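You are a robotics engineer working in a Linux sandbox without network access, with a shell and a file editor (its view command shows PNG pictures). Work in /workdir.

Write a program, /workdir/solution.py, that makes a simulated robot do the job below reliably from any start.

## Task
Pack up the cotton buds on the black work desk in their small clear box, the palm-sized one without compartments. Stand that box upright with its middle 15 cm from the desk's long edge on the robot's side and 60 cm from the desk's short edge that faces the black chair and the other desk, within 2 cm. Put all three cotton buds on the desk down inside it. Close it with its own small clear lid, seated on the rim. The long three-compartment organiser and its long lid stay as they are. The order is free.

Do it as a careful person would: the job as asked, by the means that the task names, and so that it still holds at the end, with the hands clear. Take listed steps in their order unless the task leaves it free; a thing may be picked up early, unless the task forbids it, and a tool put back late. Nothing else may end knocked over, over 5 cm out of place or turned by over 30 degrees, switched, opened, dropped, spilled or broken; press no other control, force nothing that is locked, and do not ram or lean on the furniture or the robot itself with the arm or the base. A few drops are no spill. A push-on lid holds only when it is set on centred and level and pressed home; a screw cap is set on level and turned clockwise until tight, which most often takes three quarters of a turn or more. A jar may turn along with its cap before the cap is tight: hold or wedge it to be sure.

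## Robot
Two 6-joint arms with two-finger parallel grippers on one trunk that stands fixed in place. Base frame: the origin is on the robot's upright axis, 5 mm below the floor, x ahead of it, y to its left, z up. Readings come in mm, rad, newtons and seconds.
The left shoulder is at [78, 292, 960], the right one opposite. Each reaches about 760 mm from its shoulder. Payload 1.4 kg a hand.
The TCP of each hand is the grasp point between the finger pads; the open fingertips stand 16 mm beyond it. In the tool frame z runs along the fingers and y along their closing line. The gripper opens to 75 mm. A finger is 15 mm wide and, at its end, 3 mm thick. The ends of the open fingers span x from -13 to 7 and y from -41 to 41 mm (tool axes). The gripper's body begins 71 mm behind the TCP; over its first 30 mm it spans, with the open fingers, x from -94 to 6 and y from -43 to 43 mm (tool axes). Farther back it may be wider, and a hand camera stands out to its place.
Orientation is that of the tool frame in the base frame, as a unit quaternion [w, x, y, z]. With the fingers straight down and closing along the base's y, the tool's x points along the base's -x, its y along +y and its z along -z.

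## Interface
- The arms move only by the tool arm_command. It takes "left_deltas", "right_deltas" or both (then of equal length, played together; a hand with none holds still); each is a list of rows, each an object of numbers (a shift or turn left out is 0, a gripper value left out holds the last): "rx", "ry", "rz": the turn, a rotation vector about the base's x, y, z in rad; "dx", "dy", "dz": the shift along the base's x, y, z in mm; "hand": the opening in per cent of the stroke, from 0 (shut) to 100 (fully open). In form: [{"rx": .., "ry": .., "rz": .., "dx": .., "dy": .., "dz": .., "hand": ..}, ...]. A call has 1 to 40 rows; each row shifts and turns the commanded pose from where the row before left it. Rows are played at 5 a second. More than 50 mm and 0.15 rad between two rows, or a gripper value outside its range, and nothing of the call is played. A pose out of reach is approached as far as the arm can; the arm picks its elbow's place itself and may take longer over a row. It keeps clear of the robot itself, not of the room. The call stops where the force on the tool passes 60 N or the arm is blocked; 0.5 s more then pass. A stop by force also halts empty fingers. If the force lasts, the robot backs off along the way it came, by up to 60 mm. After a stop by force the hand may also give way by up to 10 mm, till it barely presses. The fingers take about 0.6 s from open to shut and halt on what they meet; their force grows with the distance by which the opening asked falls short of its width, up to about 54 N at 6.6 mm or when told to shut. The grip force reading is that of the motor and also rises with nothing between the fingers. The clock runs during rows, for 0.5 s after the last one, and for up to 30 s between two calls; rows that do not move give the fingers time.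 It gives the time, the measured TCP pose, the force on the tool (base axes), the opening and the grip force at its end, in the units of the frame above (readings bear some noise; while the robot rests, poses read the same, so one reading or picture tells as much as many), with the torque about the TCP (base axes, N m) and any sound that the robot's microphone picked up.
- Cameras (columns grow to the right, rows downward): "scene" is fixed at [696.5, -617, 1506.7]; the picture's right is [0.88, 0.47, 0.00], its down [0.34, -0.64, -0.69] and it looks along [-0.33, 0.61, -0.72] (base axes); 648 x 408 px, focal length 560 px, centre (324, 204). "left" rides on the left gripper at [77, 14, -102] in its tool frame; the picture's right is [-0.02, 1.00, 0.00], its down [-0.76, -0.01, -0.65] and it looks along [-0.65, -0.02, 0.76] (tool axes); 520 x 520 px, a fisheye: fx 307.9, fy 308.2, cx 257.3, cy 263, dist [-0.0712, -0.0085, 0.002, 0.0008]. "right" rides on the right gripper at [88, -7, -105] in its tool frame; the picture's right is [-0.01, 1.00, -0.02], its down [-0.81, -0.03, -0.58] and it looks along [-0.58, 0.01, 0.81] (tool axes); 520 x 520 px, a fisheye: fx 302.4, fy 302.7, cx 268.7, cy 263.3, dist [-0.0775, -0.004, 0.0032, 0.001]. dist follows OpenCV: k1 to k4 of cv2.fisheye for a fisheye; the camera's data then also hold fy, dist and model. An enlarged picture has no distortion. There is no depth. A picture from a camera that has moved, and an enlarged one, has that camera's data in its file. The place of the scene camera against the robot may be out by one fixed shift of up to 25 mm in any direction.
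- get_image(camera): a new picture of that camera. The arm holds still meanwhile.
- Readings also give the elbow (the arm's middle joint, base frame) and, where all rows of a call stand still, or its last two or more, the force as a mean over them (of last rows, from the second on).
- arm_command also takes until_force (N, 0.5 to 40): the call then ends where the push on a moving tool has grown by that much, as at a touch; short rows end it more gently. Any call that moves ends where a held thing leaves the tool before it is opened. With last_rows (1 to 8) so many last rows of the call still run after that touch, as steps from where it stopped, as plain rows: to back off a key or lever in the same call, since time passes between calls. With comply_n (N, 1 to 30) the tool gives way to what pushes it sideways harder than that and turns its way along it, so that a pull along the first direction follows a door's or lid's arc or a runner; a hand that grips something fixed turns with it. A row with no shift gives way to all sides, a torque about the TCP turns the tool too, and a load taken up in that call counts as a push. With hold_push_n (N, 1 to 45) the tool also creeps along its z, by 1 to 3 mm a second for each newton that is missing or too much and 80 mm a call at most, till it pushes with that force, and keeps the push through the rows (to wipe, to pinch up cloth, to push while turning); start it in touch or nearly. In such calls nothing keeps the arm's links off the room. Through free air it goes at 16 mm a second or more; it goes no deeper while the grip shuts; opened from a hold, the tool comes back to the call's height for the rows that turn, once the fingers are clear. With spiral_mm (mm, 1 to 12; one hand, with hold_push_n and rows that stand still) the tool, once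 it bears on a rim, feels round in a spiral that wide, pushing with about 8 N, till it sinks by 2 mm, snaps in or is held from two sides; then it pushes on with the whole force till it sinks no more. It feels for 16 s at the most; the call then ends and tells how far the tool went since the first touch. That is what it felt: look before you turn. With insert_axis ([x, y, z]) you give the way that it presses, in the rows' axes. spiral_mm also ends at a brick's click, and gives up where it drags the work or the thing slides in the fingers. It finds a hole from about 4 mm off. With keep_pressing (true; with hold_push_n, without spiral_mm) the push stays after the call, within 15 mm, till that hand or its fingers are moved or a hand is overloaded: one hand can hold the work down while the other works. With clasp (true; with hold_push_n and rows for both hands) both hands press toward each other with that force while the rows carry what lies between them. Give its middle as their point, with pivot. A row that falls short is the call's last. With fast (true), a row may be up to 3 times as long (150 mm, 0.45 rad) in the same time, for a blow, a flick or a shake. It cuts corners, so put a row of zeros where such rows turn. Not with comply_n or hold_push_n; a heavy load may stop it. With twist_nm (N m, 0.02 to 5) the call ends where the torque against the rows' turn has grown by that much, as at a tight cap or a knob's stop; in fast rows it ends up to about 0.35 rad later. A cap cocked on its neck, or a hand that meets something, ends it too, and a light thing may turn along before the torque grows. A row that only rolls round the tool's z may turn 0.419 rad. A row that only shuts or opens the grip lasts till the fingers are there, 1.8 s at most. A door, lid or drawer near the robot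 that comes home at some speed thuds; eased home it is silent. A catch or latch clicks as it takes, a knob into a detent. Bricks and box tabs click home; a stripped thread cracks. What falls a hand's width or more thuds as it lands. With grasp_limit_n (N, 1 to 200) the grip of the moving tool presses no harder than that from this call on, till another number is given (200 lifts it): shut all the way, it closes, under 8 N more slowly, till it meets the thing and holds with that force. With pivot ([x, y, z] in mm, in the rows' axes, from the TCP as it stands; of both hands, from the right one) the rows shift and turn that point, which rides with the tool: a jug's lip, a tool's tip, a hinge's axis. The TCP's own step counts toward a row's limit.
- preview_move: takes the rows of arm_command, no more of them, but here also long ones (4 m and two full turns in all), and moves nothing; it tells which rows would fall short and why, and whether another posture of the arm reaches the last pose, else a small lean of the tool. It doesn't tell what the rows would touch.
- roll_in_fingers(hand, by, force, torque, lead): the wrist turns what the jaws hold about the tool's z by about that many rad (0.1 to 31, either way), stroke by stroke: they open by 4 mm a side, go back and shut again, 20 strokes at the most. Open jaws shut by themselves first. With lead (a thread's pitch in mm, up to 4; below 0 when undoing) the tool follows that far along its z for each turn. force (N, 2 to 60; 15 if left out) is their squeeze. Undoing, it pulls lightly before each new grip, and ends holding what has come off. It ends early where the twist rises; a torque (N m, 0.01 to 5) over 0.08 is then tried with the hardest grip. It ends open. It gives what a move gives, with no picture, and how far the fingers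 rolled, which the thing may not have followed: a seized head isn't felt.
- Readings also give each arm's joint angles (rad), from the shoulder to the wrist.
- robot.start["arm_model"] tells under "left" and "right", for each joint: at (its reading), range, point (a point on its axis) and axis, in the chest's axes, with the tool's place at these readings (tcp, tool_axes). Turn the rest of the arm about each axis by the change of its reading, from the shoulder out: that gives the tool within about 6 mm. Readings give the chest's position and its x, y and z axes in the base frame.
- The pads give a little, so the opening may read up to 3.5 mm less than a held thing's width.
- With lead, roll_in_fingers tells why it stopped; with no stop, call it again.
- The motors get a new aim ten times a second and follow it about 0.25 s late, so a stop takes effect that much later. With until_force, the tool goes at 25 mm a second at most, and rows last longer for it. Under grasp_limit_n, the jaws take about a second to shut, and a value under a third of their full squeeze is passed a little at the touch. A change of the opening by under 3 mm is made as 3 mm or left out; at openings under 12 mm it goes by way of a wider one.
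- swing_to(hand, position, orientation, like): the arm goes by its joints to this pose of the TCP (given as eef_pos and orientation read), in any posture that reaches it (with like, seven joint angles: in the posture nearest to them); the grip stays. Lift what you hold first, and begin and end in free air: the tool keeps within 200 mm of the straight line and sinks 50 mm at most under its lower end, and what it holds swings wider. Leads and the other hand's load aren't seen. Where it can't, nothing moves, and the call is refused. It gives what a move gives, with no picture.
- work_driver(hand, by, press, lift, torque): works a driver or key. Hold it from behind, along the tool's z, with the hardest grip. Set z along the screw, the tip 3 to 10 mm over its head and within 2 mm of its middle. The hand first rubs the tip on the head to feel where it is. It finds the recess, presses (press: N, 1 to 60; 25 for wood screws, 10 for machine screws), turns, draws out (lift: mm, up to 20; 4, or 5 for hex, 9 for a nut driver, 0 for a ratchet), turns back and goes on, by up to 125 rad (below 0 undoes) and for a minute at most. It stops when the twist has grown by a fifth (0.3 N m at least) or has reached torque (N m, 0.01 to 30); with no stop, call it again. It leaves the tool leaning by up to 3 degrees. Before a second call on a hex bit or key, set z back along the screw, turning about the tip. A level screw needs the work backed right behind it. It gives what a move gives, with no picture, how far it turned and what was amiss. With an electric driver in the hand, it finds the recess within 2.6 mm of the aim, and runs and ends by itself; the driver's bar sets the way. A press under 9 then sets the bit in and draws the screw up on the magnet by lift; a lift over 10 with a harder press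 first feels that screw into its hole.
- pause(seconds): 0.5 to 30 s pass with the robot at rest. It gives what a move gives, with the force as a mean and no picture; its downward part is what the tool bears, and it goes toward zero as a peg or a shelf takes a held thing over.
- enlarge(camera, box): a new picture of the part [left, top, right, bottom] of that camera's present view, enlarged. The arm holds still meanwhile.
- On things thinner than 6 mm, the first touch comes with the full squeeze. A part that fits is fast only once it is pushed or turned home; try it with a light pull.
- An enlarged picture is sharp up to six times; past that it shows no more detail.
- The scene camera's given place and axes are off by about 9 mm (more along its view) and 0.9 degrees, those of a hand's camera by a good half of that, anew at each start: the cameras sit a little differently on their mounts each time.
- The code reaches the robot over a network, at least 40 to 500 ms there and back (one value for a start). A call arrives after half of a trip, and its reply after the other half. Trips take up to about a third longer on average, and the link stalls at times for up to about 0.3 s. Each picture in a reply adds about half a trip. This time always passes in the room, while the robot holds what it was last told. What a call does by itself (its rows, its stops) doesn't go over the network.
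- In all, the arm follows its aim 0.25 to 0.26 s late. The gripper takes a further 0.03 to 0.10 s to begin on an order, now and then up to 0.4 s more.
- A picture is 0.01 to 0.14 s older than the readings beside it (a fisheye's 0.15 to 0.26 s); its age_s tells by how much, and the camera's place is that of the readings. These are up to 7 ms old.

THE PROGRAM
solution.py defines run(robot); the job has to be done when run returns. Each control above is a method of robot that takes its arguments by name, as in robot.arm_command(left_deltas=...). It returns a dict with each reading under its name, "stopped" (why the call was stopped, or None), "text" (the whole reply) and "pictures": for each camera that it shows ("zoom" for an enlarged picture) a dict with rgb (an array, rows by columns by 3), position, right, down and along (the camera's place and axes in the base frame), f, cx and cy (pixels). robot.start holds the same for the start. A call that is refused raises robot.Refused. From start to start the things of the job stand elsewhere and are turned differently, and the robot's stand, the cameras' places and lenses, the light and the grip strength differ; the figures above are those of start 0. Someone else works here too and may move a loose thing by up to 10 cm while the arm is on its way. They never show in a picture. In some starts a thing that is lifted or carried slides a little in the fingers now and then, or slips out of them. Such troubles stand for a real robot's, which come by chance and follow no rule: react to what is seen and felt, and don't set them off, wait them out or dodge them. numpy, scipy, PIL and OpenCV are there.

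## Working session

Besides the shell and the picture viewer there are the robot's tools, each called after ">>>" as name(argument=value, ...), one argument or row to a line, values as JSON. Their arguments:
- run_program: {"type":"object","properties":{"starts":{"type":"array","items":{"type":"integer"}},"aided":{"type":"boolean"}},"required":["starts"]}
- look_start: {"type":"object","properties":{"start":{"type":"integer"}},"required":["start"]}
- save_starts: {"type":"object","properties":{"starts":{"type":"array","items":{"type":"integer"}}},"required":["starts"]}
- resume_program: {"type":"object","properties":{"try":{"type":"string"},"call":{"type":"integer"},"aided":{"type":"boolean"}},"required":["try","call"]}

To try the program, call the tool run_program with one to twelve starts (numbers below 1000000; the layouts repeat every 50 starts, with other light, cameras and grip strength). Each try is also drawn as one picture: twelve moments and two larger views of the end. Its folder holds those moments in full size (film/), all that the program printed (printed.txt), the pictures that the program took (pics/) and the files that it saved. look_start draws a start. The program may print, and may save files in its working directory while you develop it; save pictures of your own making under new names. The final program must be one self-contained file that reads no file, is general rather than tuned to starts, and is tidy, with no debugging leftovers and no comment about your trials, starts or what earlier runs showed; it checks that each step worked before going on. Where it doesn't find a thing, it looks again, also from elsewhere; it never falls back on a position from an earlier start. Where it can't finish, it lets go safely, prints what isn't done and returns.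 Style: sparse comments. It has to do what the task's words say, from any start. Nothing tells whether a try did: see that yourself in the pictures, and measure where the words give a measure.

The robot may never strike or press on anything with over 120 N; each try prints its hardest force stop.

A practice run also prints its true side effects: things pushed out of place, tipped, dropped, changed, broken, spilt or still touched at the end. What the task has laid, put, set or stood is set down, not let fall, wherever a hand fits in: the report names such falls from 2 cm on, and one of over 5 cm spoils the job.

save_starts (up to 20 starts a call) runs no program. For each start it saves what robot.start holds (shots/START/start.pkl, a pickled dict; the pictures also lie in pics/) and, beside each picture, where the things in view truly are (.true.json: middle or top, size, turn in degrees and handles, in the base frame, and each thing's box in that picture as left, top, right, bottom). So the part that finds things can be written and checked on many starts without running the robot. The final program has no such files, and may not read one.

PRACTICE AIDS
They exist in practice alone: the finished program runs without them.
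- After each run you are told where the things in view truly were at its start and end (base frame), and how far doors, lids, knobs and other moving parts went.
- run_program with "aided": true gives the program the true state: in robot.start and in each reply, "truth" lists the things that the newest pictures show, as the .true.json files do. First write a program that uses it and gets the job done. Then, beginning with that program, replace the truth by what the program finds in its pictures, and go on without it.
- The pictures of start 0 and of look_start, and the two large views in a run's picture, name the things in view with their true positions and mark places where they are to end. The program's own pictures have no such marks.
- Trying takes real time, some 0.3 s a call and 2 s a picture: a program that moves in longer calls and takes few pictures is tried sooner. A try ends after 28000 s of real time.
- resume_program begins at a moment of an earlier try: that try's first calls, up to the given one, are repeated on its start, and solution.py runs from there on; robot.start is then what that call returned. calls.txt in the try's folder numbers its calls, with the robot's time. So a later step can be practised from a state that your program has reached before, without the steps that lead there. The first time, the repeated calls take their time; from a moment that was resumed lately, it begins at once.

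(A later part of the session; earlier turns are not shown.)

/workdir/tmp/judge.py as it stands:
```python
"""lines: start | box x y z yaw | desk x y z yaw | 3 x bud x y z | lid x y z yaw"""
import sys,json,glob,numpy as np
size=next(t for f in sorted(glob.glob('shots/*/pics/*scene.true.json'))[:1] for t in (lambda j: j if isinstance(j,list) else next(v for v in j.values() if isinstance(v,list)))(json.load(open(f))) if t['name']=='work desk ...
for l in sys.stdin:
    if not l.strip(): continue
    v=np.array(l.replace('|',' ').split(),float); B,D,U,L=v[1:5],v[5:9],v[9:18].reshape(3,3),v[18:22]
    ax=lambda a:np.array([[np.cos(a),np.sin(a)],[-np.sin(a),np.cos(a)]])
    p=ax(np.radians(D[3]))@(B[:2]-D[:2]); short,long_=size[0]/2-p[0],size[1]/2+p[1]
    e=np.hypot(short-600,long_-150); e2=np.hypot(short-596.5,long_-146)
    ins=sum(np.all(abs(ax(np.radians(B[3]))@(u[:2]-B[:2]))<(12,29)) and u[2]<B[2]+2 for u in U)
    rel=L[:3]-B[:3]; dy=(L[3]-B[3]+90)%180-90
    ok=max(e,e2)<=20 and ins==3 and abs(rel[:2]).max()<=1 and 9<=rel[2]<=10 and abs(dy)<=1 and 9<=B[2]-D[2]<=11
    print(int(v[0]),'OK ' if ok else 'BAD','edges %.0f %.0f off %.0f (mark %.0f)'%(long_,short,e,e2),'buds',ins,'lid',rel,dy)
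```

```bash
cd /workdir && python3 tmp/judge.py <<'E'
500 525 123 765 2 | 731 139 755 -87 | 523 108 761 521 143 761 521 122 761 | 525 123 775 2
501 442 38 768 -6 | 652 47 758 -91 | 439 22 764 439 46 764 440 40 764 | 443 38 778 -6
502 504 -8 762 -4 | 710 -6 752 -92 | 499 -25 758 500 1 758 501 -7 758 | 505 -8 772 176
503 476 76 764 1 | 681 107 754 -84 | 474 52 760 472 83 760 472 73 760 | 477 76 773 1
504 470 18 758 -55 | 682 13 748 -94 | 452 1 754 478 19 754 469 13 754 | 469 19 767 125
505 458 50 765 -72 | 664 75 755 -85 | 452 44 761 462 47 761 437 38 761 | 458 50 775 -72
506 441 -28 752 -7 | 655 -34 742 -96 | 435 -47 748 438 -17 748 436 -34 748 | 442 -27 762 -7
507 461 -20 759 -5 | 670 -20 749 -93 | 457 -25 755 458 -13 755 455 -42 755 | 462 -20 768 175
508 498 33 758 -9 | 706 50 748 -89 | 492 11 754 496 35 754 494 23 754 | 498 33 768 171
509 449 109 758 1 | 652 134 748 -86 | 446 92 754 448 117 754 447 105 754 | 450 109 767 1
510 524 -45 751 -10 | 733 -52 741 -95 | 519 -59 747 522 -33 747 521 -46 747 | 524 -45 760 170
511 509 82 770 2 | 716 99 760 -88 | 507 75 766 506 96 766 506 84 766 | 509 82 779 -177
E
cat runs/113_*/printed.txt; sed -n 1,330p solution.py
```

```text
500 OK  edges 149 601 off 1 (mark 6) buds 3 lid [ 0.  0. 10.] 0.0
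501 OK  edges 146 594 off 7 (mark 3) buds 3 lid [ 1.  0. 10.] 0.0
502 OK  edges 150 597 off 3 (mark 4) buds 3 lid [ 1.  0. 10.] 0.0
503 OK  edges 149 597 off 3 (mark 3) buds 3 lid [1. 0. 9.] 0.0
504 OK  edges 144 597 off 7 (mark 2) buds 3 lid [-1.  1.  9.] 0.0
505 OK  edges 149 600 off 1 (mark 4) buds 3 lid [ 0.  0. 10.] 0.0
506 OK  edges 143 590 off 12 (mark 7) buds 3 lid [ 1.  1. 10.] 0.0
507 OK  edges 147 596 off 5 (mark 2) buds 3 lid [1. 0. 9.] 0.0
508 OK  edges 148 593 off 7 (mark 4) buds 3 lid [ 0.  0. 10.] 0.0
509 OK  edges 152 596 off 5 (mark 6) buds 3 lid [1. 0. 9.] 0.0
510 OK  edges 147 595 off 6 (mark 2) buds 3 lid [0. 0. 9.] 0.0
511 OK  edges 149 597 off 4 (mark 3) buds 3 lid [0. 0. 9.] 1.0
"""Packs the three cotton buds into their clear box, closes it and stands it at its place on the desk."""
import re
from contextlib import suppress
from itertools import chain, islice, product

import numpy as np
import cv2
from scipy import ndimage
from scipy.spatial.transform import Rotation

UP = np.array([0., 0., 1.])
inv = np.linalg.inv


def unit(v):
    return v / np.linalg.norm(v, axis=-1, keepdims=True)


def rot(v):
    return Rotation.from_rotvec(v).as_matrix()


def rotvec(R):
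    return Rotation.from_matrix(R).as_rotvec()


def frame(R=np.eye(3), p=(0, 0, 0)):
    T = np.eye(4)
    T[:3, :3], T[:3, 3] = R, p
    return T


def flat(x, y, z, yaw):
    return frame(rot(UP * yaw), (x, y, z))


def twist(v):
    return frame(rot(v[3:]), v[:3])


def untwist(T):
    return np.r_[T[:3, 3], rotvec(T[:3, :3])]


def apply(T, P):
    return np.asarray(P, float) @ T[:3, :3].T + T[:3, 3]


def yaw_of(T):
    return np.arctan2(T[1, 0], T[0, 0])


def camera_frame(pic):
    u, _, vt = np.linalg.svd(np.column_stack([pic['right'], pic['down'], pic['along']]))
    return frame(u @ vt, pic['position'])


class View:
    """A picture and the pose T of the camera that took it."""

    def __init__(self, pic, T):
        self.pic, self.T = pic, T
        self.rgb = np.asarray(pic['rgb'], np.float32)
        self.grey = self.rgb.mean(axis=2)
        self.fisheye = pic.get('model') == 'fisheye'
        self.focal = np.array([pic['f'], pic.get('fy', pic['f'])])
        self.centre = np.array([pic['cx'], pic['cy']])

    @property
    def eye(self):
        return self.T[:3, 3]

    def _bend(self, angle):
        return angle * np.polyval(list(self.pic['dist'][::-1]) + [1], angle ** 2)

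    def project(self, P):
        c = (np.asarray(P, float) - self.eye) @ self.T[:3, :3]
        xy, z = c[..., :2], c[..., 2:]
        if self.fisheye:
            r = np.linalg.norm(xy, axis=-1, keepdims=True) + 1e-9
            xy = xy / r * self._bend(np.minimum(np.arctan2(r, z), 1.4))
        else:
            xy = xy / np.maximum(z, 1e-3)
        return xy * self.focal + self.centre

    def rays(self, uv):
        xy = (np.asarray(uv, float) - self.centre) / self.focal
        r = np.linalg.norm(xy, axis=-1, keepdims=True) + 1e-9
        angles = np.linspace(0, 1.4, 400)
        a = np.interp(r, self._bend(angles), angles) if self.fisheye else np.arctan(r)
        return np.concatenate([xy / r * np.sin(a), np.cos(a)], axis=-1) @ self.T[:3, :3].T

    def inside(self, uv, margin=2):
        h, w = self.grey.shape
        ok = np.all((uv >= margin) & (uv <= np.array([w, h]) - 1 - margin), axis=-1)
        if self.fisheye:
            ok &= np.linalg.norm((uv - self.centre) / self.focal, axis=-1) < 0.9
        return ok

    def pixel_mm(self, P):
        return np.linalg.norm(P - self.eye) / self.focal[0]

    def sample(self, P, image, blur_mm=0.):
        """Picture values at a 2-D grid of points, and which of them are in sight."""
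        uv = self.project(P)
        sigma = blur_mm / self.pixel_mm(P.reshape(-1, 3).mean(axis=0))
        if sigma > 0.5:
            image = cv2.GaussianBlur(image, (0, 0), sigma)
        pix = np.clip(uv, -9, 9999).astype(np.float32)
        values = cv2.remap(image, pix, None, cv2.INTER_LINEAR, borderMode=cv2.BORDER_REPLICATE)
        return values, self.inside(uv)


def ring(length, width, radius, z):
    points = []
    for k, (sx, sy) in enumerate(((1, 1), (-1, 1), (-1, -1), (1, -1))):
        a = (k + np.linspace(0, 1, 5)) * np.pi / 2
        points.append(np.c_[sx * (length / 2 - radius) + radius * np.cos(a),
                            sy * (width / 2 - radius) + radius * np.sin(a), np.full(5, z)])
    return np.vstack(points)


class Shell:
    """Outer shape of the box or lid: rounded rectangles stacked over the middle of its foot."""

    def __init__(self, name, size, rings):
        self.name, self.size = name, np.array(size, float)
        self.points = np.vstack([ring(*r) for r in rings])
        self.footprint = np.array(list(product(*np.linspace(-self.size[:2], self.size[:2], 7).T / 2, [0])))

    def gap(self, T, points):
        """Level distance from the shell at T to the nearest of the points."""
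        outside = abs(apply(inv(T), points)[:, :2]) - self.size[:2] / 2
        return np.linalg.norm(np.maximum(outside, 0), axis=1).min(initial=999)


BOX = Shell('box', (88, 60, 20), [(85.6, 57.6, 2.8, 0), (88, 60, 4, 1.2), (88, 60, 4, 18.8), (85.6, 57.6, 2.8, 20)])
LID = Shell('lid', (95, 67, 9), [(92.7, 64.9, 4.2, 0), (94.7, 66.9, 5.2, 0.7), (94.7, 66.9, 5.2, 6.3),
                                 (93.1, 65.3, 4.4, 8.2), (89.4, 61.6, 2.5, 9)])


def mate(shell):
    return LID if shell is BOX else BOX


def outline(shell, T, eye, spacing=1.5):
    """Points on the silhouette as seen from eye, with its tangents and outward normals."""
    P = apply(T, shell.points)
    w = unit(P.mean(axis=0) - eye)
    u = unit(np.cross(w, T[:3, 0] + 0.3 * T[:3, 1]))
    rel = (P - eye) @ np.column_stack([u, np.cross(w, u), w])
    hull = P[cv2.convexHull(np.float32(1e3 * rel[:, :2] / rel[:, 2:]), returnPoints=False)[:, 0]]
    hull = np.vstack([hull, hull[:1]])
    arc = np.r_[0, np.cumsum(np.linalg.norm(np.diff(hull, axis=0), axis=1))]
    s = np.arange(spacing / 2, arc[-1], spacing)
    k = np.searchsorted(arc, s) - 1
    tangent = unit(hull[k + 1] - hull[k])
    X = hull[k] + tangent * (s - arc[k])[:, None]
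    normal = unit(np.cross(tangent, X - eye))
    return X, tangent, normal * np.sign(np.sum(normal * (X - P.mean(axis=0)), axis=1))[:, None]


class Map:
    """A picture laid flat on the plane at height z; rows run along y, columns along x."""

    def __init__(self, view, z, lo, hi, step):
        self.view, self.z, self.lo, self.step = view, z, np.array(lo, float), step
        x, y = np.meshgrid(np.arange(lo[0], hi[0], step), np.arange(lo[1], hi[1], step))
        self.P = np.dstack([x, y, np.full_like(x, z, float)])
        self.rgb, self.valid = view.sample(self.P, view.rgb, 0.45 * step)
        self.grey = self.rgb.mean(axis=2)

    def at(self, image, xy):
        pix = ((xy - self.lo) / self.step).astype(np.float32)
        return cv2.remap(image, pix, None, cv2.INTER_LINEAR)


def stroke(length, angle):
    """Kernel that averages along a line through its middle."""
    n = int(length / 2) + 2
    x, y = np.meshgrid(np.arange(-n, n + 1.), np.arange(-n, n + 1.))
    along, across = x * np.cos(angle) + y * np.sin(angle), y * np.cos(angle) - x * np.sin(angle)
    k = np.clip(1 - abs(across), 0, 1) * np.clip(length / 2 - abs(along), 0, 1)
    return np.float32(k / k.sum())


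def peaks(score, radius, count, least):
    rows, cols = np.nonzero((score == ndimage.maximum_filter(score, int(2 * radius) + 1)) & (score > least))
    order = np.argsort(-score[rows, cols])[:count]
    return list(zip(rows[order], cols[order]))


def match_shell(m, shell, count=3, yaws=np.radians(np.arange(0, 180, 3))):
    """Rough poses at which all four sides of the shell lie on edges of the map, best first."""
    level = np.log(cv2.GaussianBlur(m.grey, (0, 0), 0.8) + 15)
    gx, gy = (cv2.Sobel(level, cv2.CV_32F, a, 1 - a, scale=1 / 8) for a in (1, 0))
    known = cv2.erode(np.uint8(m.valid), np.ones((5, 5))) > 0
    strength = np.hypot(gx, gy) + 1e-6
    weight = np.tanh(strength / 0.03)
    eye, xy = m.view.eye, m.P[..., :2]
    lift = (eye[2] - m.z) / (eye[2] - m.z - shell.size[2] + 0.5)
    best, best_yaw = np.zeros_like(gx), np.zeros_like(gx)
    for yaw in yaws:
        sides = []
        for k in range(4):
            a = yaw + k * np.pi / 2
            n = np.array([np.cos(a), np.sin(a)])
            inward = -(gx * n[0] + gy * n[1]) / strength
            edge = np.where(known, weight * inward ** 8 * np.where(inward > 0, 1, 0.4), 0.2).astype(np.float32)
            line = cv2.filter2D(edge, -1, stroke((shell.size[1 - k % 2] - 8) / m.step, a + np.pi / 2))
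            foot = xy + n * (shell.size[k % 2] / 2 - 0.5)
            top = eye[:2] + (foot - eye[:2]) * lift
            sides.append(m.at(line, np.where(((top - foot) @ n > 0)[..., None], top, foot)))
        score = np.prod(np.maximum(sides, 0) + 0.1, axis=0) ** 0.25 - 0.1
        best_yaw[score > best] = yaw
        best = np.maximum(best, score)
    return [(best[p], flat(*m.P[p], best_yaw[p])) for p in peaks(best * m.valid, 12 / m.step, count, 0.25)]


def edge_evidence(view, X, tangent, normal, reach):
    """For each silhouette point: how much each offset along its normal looks like the outermost edge."""
    pixel = view.pixel_mm(X.mean(axis=0))
    sigma = max(0.3, 0.7 * pixel)
    ds = sigma / 3
    s = np.arange(-reach - 1, reach + 4, ds)
    P = X[:, None] + s[:, None] * normal[:, None]
    runs = [view.sample(P + t * tangent[:, None], view.grey, 0.2) for t in np.linspace(-1.2, 1.2, 7)]
    level = np.log(np.mean([r[0] for r in runs], axis=0) + 15)
    seen = runs[3][1][:, abs(s) < reach + 1].all(axis=1)
    rise = -ndimage.gaussian_filter1d(level, 3, axis=1, order=1, mode='nearest') * 7.5
    rise = np.where(rise > 0, rise, -0.5 * rise)
    gap, span = 9, max(3, int(2.5 / ds))
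    beyond = ndimage.maximum_filter1d(rise, span, axis=1, mode='nearest')
    beyond = ndimage.shift(beyond, (0, -gap - span // 2), order=0, mode='nearest')
    crest = rise / (ndimage.maximum_filter1d(rise, 9, axis=1) + 1e-6)
    evidence = np.tanh(rise / 0.06) * crest ** 4 / (1 + (beyond / 0.07) ** 2)
    keep = abs(s) <= reach
    return s[keep], evidence[:, keep], seen


def fit_shell(view, shell, T, spread):
    """Refines the pose T on the silhouette. Returns it with its information matrix and a score in 0..1."""
    prior = np.diag(1 / np.square(spread, dtype=float))
    start, pixel = T, view.pixel_mm(T[:3, 3])
    for width in (2.5, 1.6, 1.0, 0.6, 0.4, 0.3):
        width = max(width, 0.6 * pixel)
        X, tangent, normal = outline(shell, T, view.eye)
        s, evidence, seen = edge_evidence(view, X, tangent, normal, 1 + 2.5 * width)
        n, r = normal @ T[:3, :3], apply(inv(T), X)
        A = np.c_[n, np.cross(r, n)]
        away, step = untwist(inv(start) @ T), np.zeros(6)
        for _ in range(8):
            like = evidence * np.exp(-0.5 * ((s - (A @ step)[:, None]) / width) ** 2)
            support = like.max(axis=1) * seen
            offset = (like ** 2 @ s) / (np.sum(like ** 2, axis=1) + 1e-12)
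            w = support / (8 * width ** 2)
            info = A.T @ (A * w[:, None])
            step = np.linalg.solve(info + prior, A.T @ (w * offset) - prior @ away)
        T = T @ twist(step)
    return T, info, support.sum() / max(seen.sum(), 0.7 * len(seen))


def recognise(view, shell, T, reach, slant=0.05):
    """The convincing fits of the shell within reach (mm) of T, best first. A wide reach takes in all turns."""
    half = np.full(2, 65. + reach)
    m = Map(View(view.pic, inv(T) @ view.T), 0, -half, half, 2.)
    yaws = np.radians(np.arange(-90, 90, 3) if reach > 20 else np.arange(-12, 13, 3))
    fits, spread = [], (8, 8, 5, slant, slant, .1)
    for match, S in match_shell(m, shell, 2, yaws) + [(0., np.eye(4))]:
        fit = fit_shell(view, shell, fit_shell(view, shell, T @ S, spread)[0], spread)
        if fit[2] + 0.55 * max(0, match - 0.6) > 0.58:
            fits.append(fit)
    return sorted(fits, key=lambda fit: -fit[2])


def shows_rim(view, T):
    """Whether the thin bright line of an open box's rim runs round the box pose T."""
    s, ridges = np.arange(-3.6, 3.7, 0.2), []
    for k in range(4):
        x, y = np.meshgrid(BOX.size[k % 2] / 2 - 1.2 + s, np.linspace(-0.4, 0.4, 120) * BOX.size[1 - k % 2])
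        side = T @ flat(0, 0, BOX.size[2], k * np.pi / 2)
        grey, _ = view.sample(apply(side, np.dstack([x, y, 0 * x])), view.grey, 0.2)
        level = np.log(grey.reshape(6, 20, -1).mean(axis=1) + 15)
        sides = np.maximum(level[:, s < -1.3].mean(axis=1), level[:, s > 1.3].mean(axis=1))
        ridges.append(level[:, abs(s) < 1].max(axis=1) - sides)
    return np.median(ridges) > 0.06


def tells_apart(view, shell, T, score):
    """Whether both its rim and its silhouette say that the thing at T is this shell and not the other."""
    rival, _, rival_score = (recognise(view, mate(shell), T, 10) or [(T, None, 0.)])[0]
    return rival_score < score + 0.02 and shows_rim(view, T if shell is BOX else rival) == (shell is BOX)


def is_speckled(view, T):
    """Whether dark specks cover the flat thing at T, as on a printed sheet or a filled pouch."""
    grid = np.dstack(np.meshgrid(np.arange(-32, 32, .5), np.arange(-20, 20, .5), 0.))
    grey, _ = view.sample(apply(T, grid), view.grey, 0.5)
    specks = cv2.morphologyEx(np.log(grey + 15), cv2.MORPH_BLACKHAT, np.ones((11, 11)))
    return np.median(specks.reshape(5, 16, 8, 16).max(axis=(1, 3))) > 0.2


BUD_LENGTH, STICK = 73., 48.
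BUD_ENDS = np.array([(-BUD_LENGTH / 2, 0, 0), (BUD_LENGTH / 2, 0, 0)])


def match_buds(m, count=6):
    """Rough poses of bright, thin strokes as long as a bud, best first."""
    level = np.log(m.grey + 25)
    width = 2 * int(5 / m.step) + 1
    disc = cv2.getStructuringElement(cv2.MORPH_ELLIPSE, (width, width))
    ridge = np.tanh(cv2.morphologyEx(level, cv2.MORPH_TOPHAT, disc) / 0.6) * m.valid
    xy = m.P[..., :2]
    best, best_yaw = np.zeros_like(ridge), np.zeros_like(ridge)
    for yaw in np.radians(np.arange(0, 180, 3)):
        u = np.array([np.cos(yaw), np.sin(yaw)])
        line = cv2.filter2D(ridge, -1, stroke(14 / m.step, yaw))
        on = np.min([m.at(line, xy + u * s) for s in (-26, -13, 0, 13, 26)], axis=0)
        past = np.mean([m.at(line, xy + u * s) for s in (-52, 52)], axis=0)
        beside = np.mean([m.at(line, xy + u * s + u[::-1] * (-t, t)) for s in (-13, 13) for t in (-6, 6)], axis=0)
        score = on - 0.7 * past - beside
        best_yaw[score > best] = yaw
        best = np.maximum(best, score)
    return [(best[p], flat(*m.P[p], best_yaw[p])) for p in peaks(best, 12 / m.step, count, 0.12)]


def patch(view, T, s, t):
    """Brightness and warmth of colour on T's plane, at s along its x (columns) and t along its y (rows)."""
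    rgb, seen = view.sample(apply(T, np.dstack(np.meshgrid(s, t, 0.))), view.rgb)
    rgb = cv2.GaussianBlur(rgb, (0, 0), 1.5)
```

View /workdir/runs/113_start505/film.png

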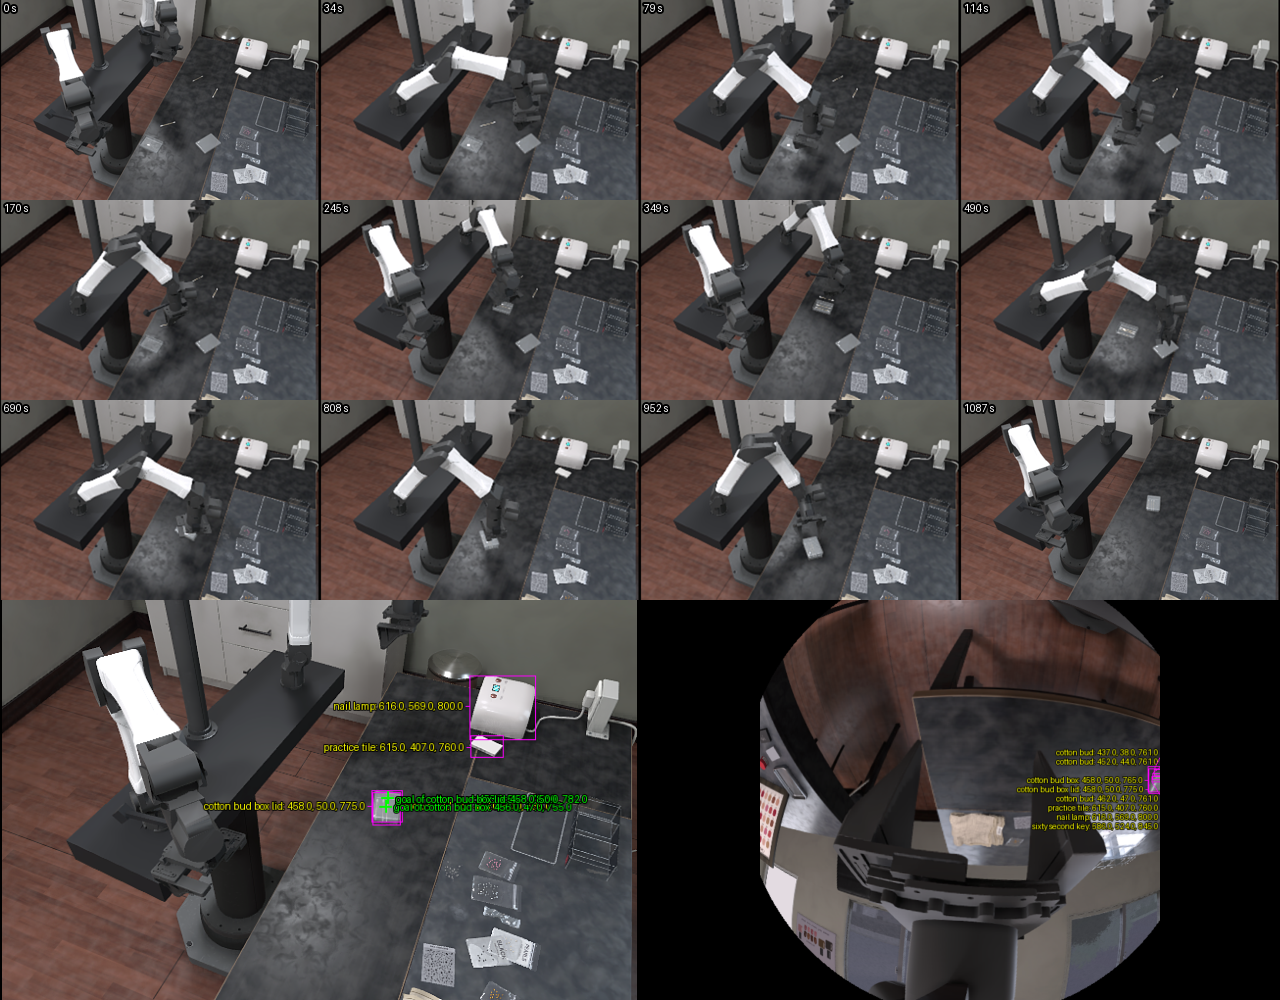

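>>> run_program(
  starts=[512,513,514,515,516,517,518,519,520,521,522,523],
)

```text
start 512: the program ran to its end; ended at 620 s after 236 calls; force stops 0; side effects: none; picture: runs/114_start512/film.png
truly, at the start (base frame, mm): cotton bud box middle [336.0, -239.0, 760.0], turned 3.0 degrees; work desk top [650.0, 59.0, 750.0], turned -89.0 degrees; cotton bud middle [342.0, 238.0, 752.0], turned -171.0 degrees; cotton bud middle [339.0, 61.0, 752.0], turned 43.0 degrees; cotton bud middle [421.0, 217.0, 752.0], turned 132.0 degrees; cotton bud box lid middle [538.0, -183.0, 754.0], turned -39.0 degrees; practice tile middle [556.0, 407.0, 755.0], turned -26.0 degrees
truly, at the end (base frame, mm): cotton bud box middle [442.0, 46.0, 760.0], turned -2.0 degrees; work desk top [650.0, 59.0, 750.0], turned -89.0 degrees; cotton bud middle [437.0, 22.0, 756.0], turned 179.0 degrees; cotton bud middle [440.0, 33.0, 756.0], turned -1.0 degrees; cotton bud middle [437.0, 27.0, 756.0], turned 179.0 degrees; cotton bud box lid middle [443.0, 46.0, 769.0], turned -2.0 degrees; sixty second key middle [600.0, 513.0, 840.0], slid to -0.0 (shut 0.0, open 2.0); practice tile middle [556.0, 407.0, 755.0], turned -26.0 degrees; thirty second key middle [598.0, 597.0, 840.0], slid to -0.0 (shut 0.0, open 2.0); nail lamp middle [633.0, 555.0, 795.0], turned -89.0 degrees
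truly, parts that move: sixty second key slides from 0 (shut) to 2 (open) mm: -0 at the start, -0 to -0 on the way, -0 at the end; thirty second key slides from 0 (shut) to 2 (open) mm: -0 at the start, -0 to -0 on the way, -0 at the end

start 513: the program ran to its end; ended at 533 s after 215 calls; force stops 0; side effects: none; picture: runs/114_start513/film.png
truly, at the start (base frame, mm): cotton bud box middle [376.0, -102.0, 759.0], turned 0.0 degrees; work desk top [660.0, 67.0, 749.0], turned -91.0 degrees; cotton bud middle [460.0, 134.0, 751.0], turned -8.0 degrees; cotton bud middle [363.0, 76.0, 751.0], turned -82.0 degrees; cotton bud middle [529.0, 320.0, 751.0], turned -154.0 degrees; cotton bud box lid middle [521.0, -116.0, 753.0], turned -32.0 degrees; practice tile middle [566.0, 402.0, 754.0], turned -25.0 degrees; sixty second key middle [626.0, 522.0, 839.0], slid to -0.0 (shut 0.0, open 2.0); nail sticker sheet middle [663.0, -298.0, 749.0], its own corners [[640.0, -344.0, 749.0], [701.0, -333.0, 749.0], [687.0, -252.0, 749.0], [626.0, -263.0, 749.0]], 100% lying open
truly, at the end (base frame, mm): cotton bud box middle [453.0, 59.0, 759.0], turned -10.0 degrees; work desk top [660.0, 67.0, 749.0], turned -91.0 degrees; cotton bud middle [447.0, 44.0, 755.0], turned -9.0 degrees; cotton bud middle [450.0, 68.0, 755.0], turned -9.0 degrees; cotton bud middle [449.0, 57.0, 755.0], turned 171.0 degrees; cotton bud box lid middle [453.0, 60.0, 768.0], turned -11.0 degrees; practice tile middle [566.0, 402.0, 754.0], turned -25.0 degrees; sixty second key middle [626.0, 522.0, 839.0], slid to -0.0 (shut 0.0, open 2.0); thirty second key middle [627.0, 606.0, 839.0], slid to -0.0 (shut 0.0, open 2.0); nail lamp middle [661.0,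 563.0, 794.0], turned -91.0 degrees
truly, parts that move: sixty second key slides from 0 (shut) to 2 (open) mm: -0 at the start, -0 to -0 on the way, -0 at the end; thirty second key slides from 0 (shut) to 2 (open) mm: -0 at the start, -0 to -0 on the way, -0 at the end

start 514: the program ran to its end; ended at 747 s after 262 calls; force stops 0; side effects: none; picture: runs/114_start514/film.png
truly, at the start (base frame, mm): cotton bud box middle [402.0, -243.0, 768.0], turned 0.0 degrees; work desk top [736.0, 21.0, 758.0], turned -95.0 degrees; cotton bud middle [602.0, 231.0, 760.0], turned 131.0 degrees; cotton bud middle [432.0, -44.0, 760.0], turned 15.0 degrees; cotton bud middle [568.0, 172.0, 760.0], turned -10.0 degrees; cotton bud box lid middle [676.0, -178.0, 762.0], turned -117.0 degrees; nail sticker sheet middle [711.0, -342.0, 758.0], its own corners [[685.0, -386.0, 758.0], [746.0, -380.0, 758.0], [738.0, -299.0, 758.0], [677.0, -305.0, 758.0]], 100% lying open
truly, at the end (base frame, mm): cotton bud box middle [529.0, 34.0, 768.0], turned -12.0 degrees; work desk top [736.0, 21.0, 758.0], turned -95.0 degrees; cotton bud middle [524.0, 31.0, 764.0], turned 169.0 degrees; cotton bud middle [527.0, 39.0, 764.0], turned -11.0 degrees; cotton bud middle [520.0, 11.0, 764.0], turned -12.0 degrees; cotton bud box lid middle [529.0, 34.0, 777.0], turned 168.0 degrees
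truly, parts that move: sixty second key slides from 0 (shut) to 2 (open) mm: -0 at the start, -0 to -0 on the way, -0 at the end; thirty second key slides from 0 (shut) to 2 (open) mm: -0 at the start, -0 to -0 on the way, -0 at the end

start 515: the program ran to its end; ended at 893 s after 349 calls; force stops 0; side effects: none; picture: runs/114_start515/film.png
truly, at the start (base frame, mm): cotton bud box middle [457.0, -186.0, 753.0], turned 7.0 degrees; work desk top [646.0, 149.0, 743.0], turned -86.0 degrees; cotton bud middle [426.0, 228.0, 745.0], turned -56.0 degrees; cotton bud middle [307.0, 52.0, 745.0], turned 101.0 degrees; cotton bud middle [634.0, 253.0, 745.0], turned 102.0 degrees; cotton bud box lid middle [533.0, 9.0, 748.0], turned 26.0 degrees
truly, at the end (base frame, mm): cotton bud box middle [439.0, 121.0, 753.0], turned 53.0 degrees; work desk top [646.0, 149.0, 743.0], turned -86.0 degrees; cotton bud middle [459.0, 112.0, 749.0], turned 53.0 degrees; cotton bud middle [431.0, 132.0, 749.0], turned 52.0 degrees; cotton bud middle [441.0, 125.0, 749.0], turned -127.0 degrees; cotton bud box lid middle [439.0, 121.0, 763.0], turned 53.0 degrees; sixty second key middle [574.0, 599.0, 833.0], slid to -0.0 (shut 0.0, open 2.0); practice tile middle [574.0, 449.0, 748.0], turned 21.0 degrees; thirty second key middle [568.0, 683.0, 833.0], slid to -0.0 (shut 0.0, open 2.0); nail lamp middle [605.0, 644.0, 788.0], turned -86.0 degrees
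truly, parts that move: sixty second key slides from 0 (shut) to 2 (open) mm: -0 at the start, -0 to -0 on the way, -0 at the end; thirty second key slides from 0 (shut) to 2 (open) mm: -0 at the start, -0 to -0 on the way, -0 at the end

start 516: the program ran to its end; ended at 667 s after 270 calls; force stops 0; side effects: none; picture: runs/114_start516/film.png
truly, at the start (base frame, mm): cotton bud box middle [462.0, -169.0, 769.0], turned -1.0 degrees; work desk top [697.0, 145.0, 759.0], turned -86.0 degrees; cotton bud middle [403.0, 328.0, 761.0], turned 38.0 degrees; cotton bud middle [376.0, 91.0, 761.0], turned -75.0 degrees; cotton bud middle [608.0, 137.0, 761.0], turned 154.0 degrees; cotton bud box lid middle [524.0, -73.0, 764.0], turned 94.0 degrees; practice tile middle [612.0, 443.0, 764.0], turned -18.0 degrees
truly, at the end (base frame, mm): cotton bud box middle [489.0, 121.0, 769.0], turned -1.0 degrees; work desk top [697.0, 145.0, 759.0], turned -86.0 degrees; cotton bud middle [485.0, 129.0, 765.0], turned 0.0 degrees; cotton bud middle [487.0, 105.0, 765.0], turned -2.0 degrees; cotton bud middle [485.0, 117.0, 765.0], turned 179.0 degrees; cotton bud box lid middle [490.0, 121.0, 779.0], turned -1.0 degrees; sixty second key middle [625.0, 595.0, 849.0], slid to -0.0 (shut 0.0, open 2.0); practice tile middle [612.0, 443.0, 764.0], turned -18.0 degrees; thirty second key middle [618.0, 679.0, 849.0], slid to -0.0 (shut 0.0, open 2.0)
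truly, parts that move: sixty second key slides from 0 (shut) to 2 (open) mm: -0 at the start, -0 to -0 on the way, -0 at the end; thirty second key slides from 0 (shut) to 2 (open) mm: -0 at the start, -0 to -0 on the way, -0 at the end

start 517: the program ran to its end; ended at 621 s after 251 calls; force stops 0; side effects: none; picture: runs/114_start517/film.png
truly, at the start (base frame, mm): cotton bud box middle [405.0, -206.0, 759.0], turned 1.0 degrees; work desk top [639.0, 141.0, 749.0], turned -84.0 degrees; cotton bud middle [408.0, 309.0, 751.0], turned -114.0 degrees; cotton bud middle [353.0, -100.0, 751.0], turned -76.0 degrees; cotton bud middle [559.0, 142.0, 751.0], turned -9.0 degrees; cotton bud box lid middle [589.0, 38.0, 753.0], turned 153.0 degrees; practice tile middle [606.0, 466.0, 754.0], turned 2.0 degrees; pink bead pouch middle [727.0, 73.0, 752.0]; nail sticker sheet middle [687.0, -221.0, 749.0], its own corners [[669.0, -269.0, 749.0], [728.0, -251.0, 749.0], [704.0, -172.0, 749.0], [645.0, -190.0, 749.0]], 100% lying open
truly, at the end (base frame, mm): cotton bud box middle [431.0, 107.0, 759.0], turned 10.0 degrees; work desk top [639.0, 141.0, 749.0], turned -84.0 degrees; cotton bud middle [431.0, 87.0, 755.0], turned -170.0 degrees; cotton bud middle [426.0, 118.0, 755.0], turned -170.0 degrees; cotton bud middle [429.0, 107.0, 755.0], turned 10.0 degrees; cotton bud box lid middle [431.0, 107.0, 768.0], turned -170.0 degrees; sixty second key middle [551.0, 589.0, 839.0], slid to -0.0 (shut 0.0, open 2.0); thirty second key middle [543.0, 672.0, 839.0], slid to -0.0 (shut 0.0, open 2.0); nail lamp middle [581.0, 634.0, 794.0], turned -84.0 degrees; practice tile middle [606.0, 466.0, 754.0], turned 2.0 degrees
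truly, parts that move: sixty second key slides from 0 (shut) to 2 (open) mm: -0 at the start, -0 to -0 on the way, -0 at the end; thirty second key slides from 0 (shut) to 2 (open) mm: -0 at the start, -0 to -0 on the way, -0 at the end

start 518: the program ran to its end; ended at 651 s after 218 calls; force stops 0; side effects: none; picture: runs/114_start518/film.png
truly, at the start (base frame, mm): cotton bud box middle [422.0, 20.0, 769.0], turned 8.0 degrees; work desk top [708.0, 151.0, 759.0], turned -86.0 degrees; cotton bud middle [408.0, 299.0, 761.0], turned 129.0 degrees; cotton bud middle [375.0, 103.0, 761.0], turned 116.0 degrees; cotton bud middle [541.0, 387.0, 761.0], turned 0.0 degrees; cotton bud box lid middle [485.0, -90.0, 764.0], turned 141.0 degrees; practice tile middle [636.0, 441.0, 764.0], turned 54.0 degrees
truly, at the end (base frame, mm): cotton bud box middle [501.0, 123.0, 769.0], turned 3.0 degrees; work desk top [708.0, 151.0, 759.0], turned -86.0 degrees; cotton bud middle [500.0, 127.0, 765.0], turned -178.0 degrees; cotton bud middle [498.0, 100.0, 765.0], turned -177.0 degrees; cotton bud middle [497.0, 114.0, 765.0], turned 3.0 degrees; cotton bud box lid middle [501.0, 123.0, 779.0], turned -177.0 degrees; sixty second key middle [635.0, 601.0, 849.0], slid to -0.0 (shut 0.0, open 2.0); practice tile middle [636.0, 441.0, 764.0], turned 54.0 degrees; thirty second key middle [629.0, 685.0, 849.0], slid to -0.0 (shut 0.0, open 2.0)
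truly, parts that move: sixty second key slides from 0 (shut) to 2 (open) mm: -0 at the start, -0 to -0 on the way, -0 at the end; thirty second key slides from 0 (shut) to 2 (open) mm: -0 at the start, -0 to -0 on the way, -0 at the end

start 519: the program ran to its end; ended at 632 s after 245 calls; force stops 0; side effects: none; picture: runs/114_start519/film.png
truly, at the start (base frame, mm): cotton bud box middle [441.0, -55.0, 768.0], turned 6.0 degrees; work desk top [696.0, 48.0, 758.0], turned -89.0 degrees; cotton bud middle [363.0, 189.0, 760.0], turned -132.0 degrees; cotton bud middle [369.0, 2.0, 760.0], turned -15.0 degrees; cotton bud middle [580.0, 159.0, 760.0], turned -103.0 degrees; cotton bud box lid middle [596.0, -133.0, 763.0], turned -51.0 degrees; practice tile middle [627.0, 330.0, 763.0], turned -28.0 degrees
truly, at the end (base frame, mm): cotton bud box middle [491.0, 35.0, 768.0], turned -8.0 degrees; work desk top [696.0, 48.0, 758.0], turned -89.0 degrees; cotton bud middle [488.0, 39.0, 764.0], turned 172.0 degrees; cotton bud middle [484.0, 17.0, 764.0], turned -7.0 degrees; cotton bud middle [489.0, 29.0, 764.0], turned -6.0 degrees; cotton bud box lid middle [492.0, 35.0, 778.0], turned -8.0 degrees; sixty second key middle [647.0, 502.0, 848.0], slid to -0.0 (shut 0.0, open 2.0); thirty second key middle [645.0, 586.0, 848.0], slid to -0.0 (shut 0.0, open 2.0); practice tile middle [627.0, 330.0, 763.0], turned -28.0 degrees; nail lamp middle [680.0, 545.0, 803.0], turned -89.0 degrees
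truly, parts that move: sixty second key slides from 0 (shut) to 2 (open) mm: -0 at the start, -0 to -0 on the way, -0 at the end; thirty second key slides from 0 (shut) to 2 (open) mm: -0 at the start, -0 to -0 on the way, -0 at the end

start 520: the program ran to its end; ended at 624 s after 261 calls; force stops 0; side effects: none; picture: runs/114_start520/film.png
truly, at the start (base frame, mm): cotton bud box middle [382.0, -318.0, 769.0], turned -6.0 degrees; work desk top [690.0, -3.0, 759.0], turned -95.0 degrees; cotton bud middle [402.0, 227.0, 761.0], turned -176.0 degrees; cotton bud middle [395.0, -194.0, 761.0], turned -4.0 degrees; cotton bud middle [477.0, 161.0, 761.0], turned -106.0 degrees; cotton bud box lid middle [586.0, -252.0, 763.0], turned 125.0 degrees; nail sticker sheet middle [666.0, -366.0, 759.0], its own corners [[639.0, -410.0, 759.0], [701.0, -404.0, 759.0], [693.0, -323.0, 759.0], [631.0, -329.0, 759.0]], 100% lying open
truly, at the end (base frame, mm): cotton bud box middle [482.0, 4.0, 769.0], turned -9.0 degrees; work desk top [690.0, -3.0, 759.0], turned -95.0 degrees; cotton bud middle [474.0, -18.0, 765.0], turned 172.0 degrees; cotton bud middle [479.0, 13.0, 765.0], turned -9.0 degrees; cotton bud middle [477.0, 1.0, 765.0], turned -8.0 degrees; cotton bud box lid middle [481.0, 4.0, 778.0], turned 170.0 degrees; sixty second key middle [691.0, 454.0, 849.0], slid to -0.0 (shut 0.0, open 2.0); thirty second key middle [699.0, 537.0, 849.0], slid to -0.0 (shut 0.0, open 2.0); nail sticker sheet middle [666.0, -366.0, 759.0], its own corners [[639.0, -410.0, 759.0], [701.0, -404.0, 759.0], [693.0, -323.0, 759.0], [631.0, -329.0, 759.0]], 100% lying open
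truly, parts that move: sixty second key slides from 0 (shut) to 2 (open) mm: -0 at the start, -0 to -0 on the way, -0 at the end; thirty second key slides from 0 (shut) to 2 (open) mm: -0 at the start, -0 to -0 on the way, -0 at the end

start 521: the program ran to its end; ended at 669 s after 262 calls; force stops 0; side effects: none; picture: runs/114_start521/film.png
truly, at the start (base frame, mm): cotton bud box middle [442.0, -271.0, 768.0], turned -5.0 degrees; work desk top [699.0, 34.0, 758.0], turned -93.0 degrees; cotton bud middle [409.0, 229.0, 760.0], turned 145.0 degrees; cotton bud middle [368.0, -177.0, 760.0], turned -118.0 degrees; cotton bud middle [576.0, 229.0, 760.0], turned 117.0 degrees; cotton bud box lid middle [631.0, 31.0, 762.0], turned -153.0 degrees; nail sticker sheet middle [689.0, -331.0, 758.0], its own corners [[664.0, -376.0, 758.0], [725.0, -367.0, 758.0], [714.0, -286.0, 758.0], [653.0, -295.0, 758.0]], 100% lying open
truly, at the end (base frame, mm): cotton bud box middle [488.0, 30.0, 768.0], turned 1.0 degrees; work desk top [699.0, 34.0, 758.0], turned -93.0 degrees; cotton bud middle [487.0, 20.0, 764.0], turned 177.0 degrees; cotton bud middle [484.0, 49.0, 764.0], turned -180.0 degrees; cotton bud middle [484.0, 35.0, 764.0], turned -179.0 degrees; cotton bud box lid middle [488.0, 30.0, 777.0], turned -179.0 degrees; sixty second key middle [682.0, 490.0, 848.0], slid to -0.0 (shut 0.0, open 2.0); practice tile middle [639.0, 346.0, 763.0], turned -40.0 degrees; thirty second key middle [687.0, 573.0, 848.0], slid to -0.0 (shut 0.0, open 2.0)
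truly, parts that move: sixty second key slides from 0 (shut) to 2 (open) mm: -0 at the start, -0 to -0 on the way, -0 at the end; thirty second key slides from 0 (shut) to 2 (open) mm: -0 at the start, -0 to -0 on the way, -0 at the end

start 522: the program ran to its end; ended at 629 s after 248 calls; force stops 0; side effects: none; picture: runs/114_start522/film.png
truly, at the start (base frame, mm): cotton bud box middle [439.0, -20.0, 762.0], turned -4.0 degrees; work desk top [720.0, 57.0, 752.0], turned -90.0 degrees; cotton bud middle [573.0, 230.0, 754.0], turned 45.0 degrees; cotton bud middle [509.0, -61.0, 754.0], turned 90.0 degrees; cotton bud middle [465.0, 264.0, 754.0], turned 101.0 degrees; cotton bud box lid middle [596.0, -145.0, 757.0], turned 66.0 degrees
truly, at the end (base frame, mm): cotton bud box middle [514.0, 54.0, 762.0], turned -5.0 degrees; work desk top [720.0, 57.0, 752.0], turned -90.0 degrees; cotton bud middle [510.0, 47.0, 758.0], turned -5.0 degrees; cotton bud middle [507.0, 31.0, 758.0], turned -4.0 degrees; cotton bud middle [510.0, 59.0, 758.0], turned 175.0 degrees; cotton bud box lid middle [514.0, 54.0, 772.0], turned -5.0 degrees; sixty second key middle [682.0, 512.0, 842.0], slid to -0.0 (shut 0.0, open 2.0); practice tile middle [643.0, 389.0, 757.0], turned 17.0 degrees; thirty second key middle [682.0, 596.0, 842.0], slid to -0.0 (shut 0.0, open 2.0)
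truly, parts that move: sixty second key slides from 0 (shut) to 2 (open) mm: -0 at the start, -0 to -0 on the way, -0 at the end; thirty second key slides from 0 (shut) to 2 (open) mm: -0 at the start, -0 to -0 on the way, -0 at the end

start 523: the program ran to its end; ended at 820 s after 290 calls; force stops 0; side effects: none; picture: runs/114_start523/film.png
truly, at the start (base frame, mm): cotton bud box middle [506.0, -165.0, 757.0], turned 9.0 degrees; work desk top [710.0, 134.0, 747.0], turned -85.0 degrees; cotton bud middle [494.0, 344.0, 749.0], turned -92.0 degrees; cotton bud middle [487.0, -61.0, 749.0], turned -89.0 degrees; cotton bud middle [591.0, 332.0, 749.0], turned 36.0 degrees; cotton bud box lid middle [640.0, -64.0, 752.0], turned 15.0 degrees
truly, at the end (base frame, mm): cotton bud box middle [510.0, 112.0, 757.0], turned 1.0 degrees; work desk top [710.0, 134.0, 747.0], turned -85.0 degrees; cotton bud middle [509.0, 87.0, 753.0], turned -179.0 degrees; cotton bud middle [506.0, 118.0, 753.0], turned -179.0 degrees; cotton bud middle [506.0, 106.0, 753.0], turned 0.0 degrees; cotton bud box lid middle [511.0, 112.0, 767.0], turned 1.0 degrees; practice tile middle [574.0, 462.0, 752.0], turned -52.0 degrees; sixty second key middle [632.0, 584.0, 837.0], slid to -0.0 (shut 0.0, open 2.0); thirty second key middle [625.0, 668.0, 837.0], slid to -0.0 (shut 0.0, open 2.0)
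truly, parts that move: sixty second key slides from 0 (shut) to 2 (open) mm: -0 at the start, -0 to -0 on the way, -0 at the end; thirty second key slides from 0 (shut) to 2 (open) mm: -0 at the start, -0 to -0 on the way, -0 at the end
```

```bash
cd /workdir && python3 tmp/judge.py <<'E'
512 442 46 760 -2 | 650 59 750 -89 | 437 22 756 440 33 756 437 27 756 | 443 46 769 -2
513 453 59 759 -10 | 660 67 749 -91 | 447 44 755 450 68 755 449 57 755 | 453 60 768 -11
514 529 34 768 -12 | 736 21 758 -95 | 524 31 764 527 39 764 520 11 764 | 529 34 777 168
515 439 121 753 53 | 646 149 743 -86 | 459 112 749 431 132 749 441 125 749 | 439 121 763 53
516 489 121 769 -1 | 697 145 759 -86 | 485 129 765 487 105 765 485 117 765 | 490 121 779 -1
517 431 107 759 10 | 639 141 749 -84 | 431 87 755 426 118 755 429 107 755 | 431 107 768 -170
518 501 123 769 3 | 708 151 759 -86 | 500 127 765 498 100 765 497 114 765 | 501 123 779 -177
519 491 35 768 -8 | 696 48 758 -89 | 488 39 764 484 17 764 489 29 764 | 492 35 778 -8
520 482 4 769 -9 | 690 -3 759 -95 | 474 -18 765 479 13 765 477 1 765 | 481 4 778 170
521 488 30 768 1 | 699 34 758 -93 | 487 20 764 484 49 764 484 35 764 | 488 30 777 -179
522 514 54 762 -5 | 720 57 752 -90 | 510 47 758 507 31 758 510 59 758 | 514 54 772 -5
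523 510 112 757 1 | 710 134 747 -85 | 509 87 753 506 118 753 506 106 753 | 511 112 767 1
E
cat runs/114_*/printed.txt; grep -n "#" solution.py; grep -nE "dbg|open\(|pickle|truth|imwrite|print\(" solution.py; python3 -m pyflakes solution.py 2>&1 | head
```

```text
512 OK  edges 148 597 off 4 (mark 2) buds 3 lid [1. 0. 9.] 0.0
513 OK  edges 149 595 off 5 (mark 4) buds 3 lid [0. 1. 9.] -1.0
514 OK  edges 149 601 off 2 (mark 6) buds 3 lid [0. 0. 9.] 0.0
515 OK  edges 148 593 off 7 (mark 4) buds 3 lid [ 0.  0. 10.] 0.0
516 OK  edges 147 597 off 4 (mark 1) buds 3 lid [ 1.  0. 10.] 0.0
517 OK  edges 146 594 off 7 (mark 2) buds 3 lid [0. 0. 9.] 0.0
518 OK  edges 148 593 off 7 (mark 4) buds 3 lid [ 0.  0. 10.] 0.0
519 OK  edges 151 597 off 3 (mark 5) buds 3 lid [ 1.  0. 10.] 0.0
520 OK  edges 148 595 off 5 (mark 2) buds 3 lid [-1.  0.  9.] -1.0
521 OK  edges 145 591 off 10 (mark 5) buds 3 lid [0. 0. 9.] 0.0
522 OK  edges 150 604 off 4 (mark 8) buds 3 lid [ 0.  0. 10.] 0.0
523 OK  edges 155 602 off 5 (mark 10) buds 3 lid [ 1.  0. 10.] 0.0
696:        # What the error model leaves over holds only near the posture in which it was seen.
837:TRIM = 3.  # The long edge's wood-coloured trim looks like the floor.
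965:        # On shiny ground the flat lid may show only from the fixed camera's side.
1591:        print(f'Stopped, as {reason}. Not done:', '; '.join(name for *_, name in steps))
python3.13: No module named pyflakes
```

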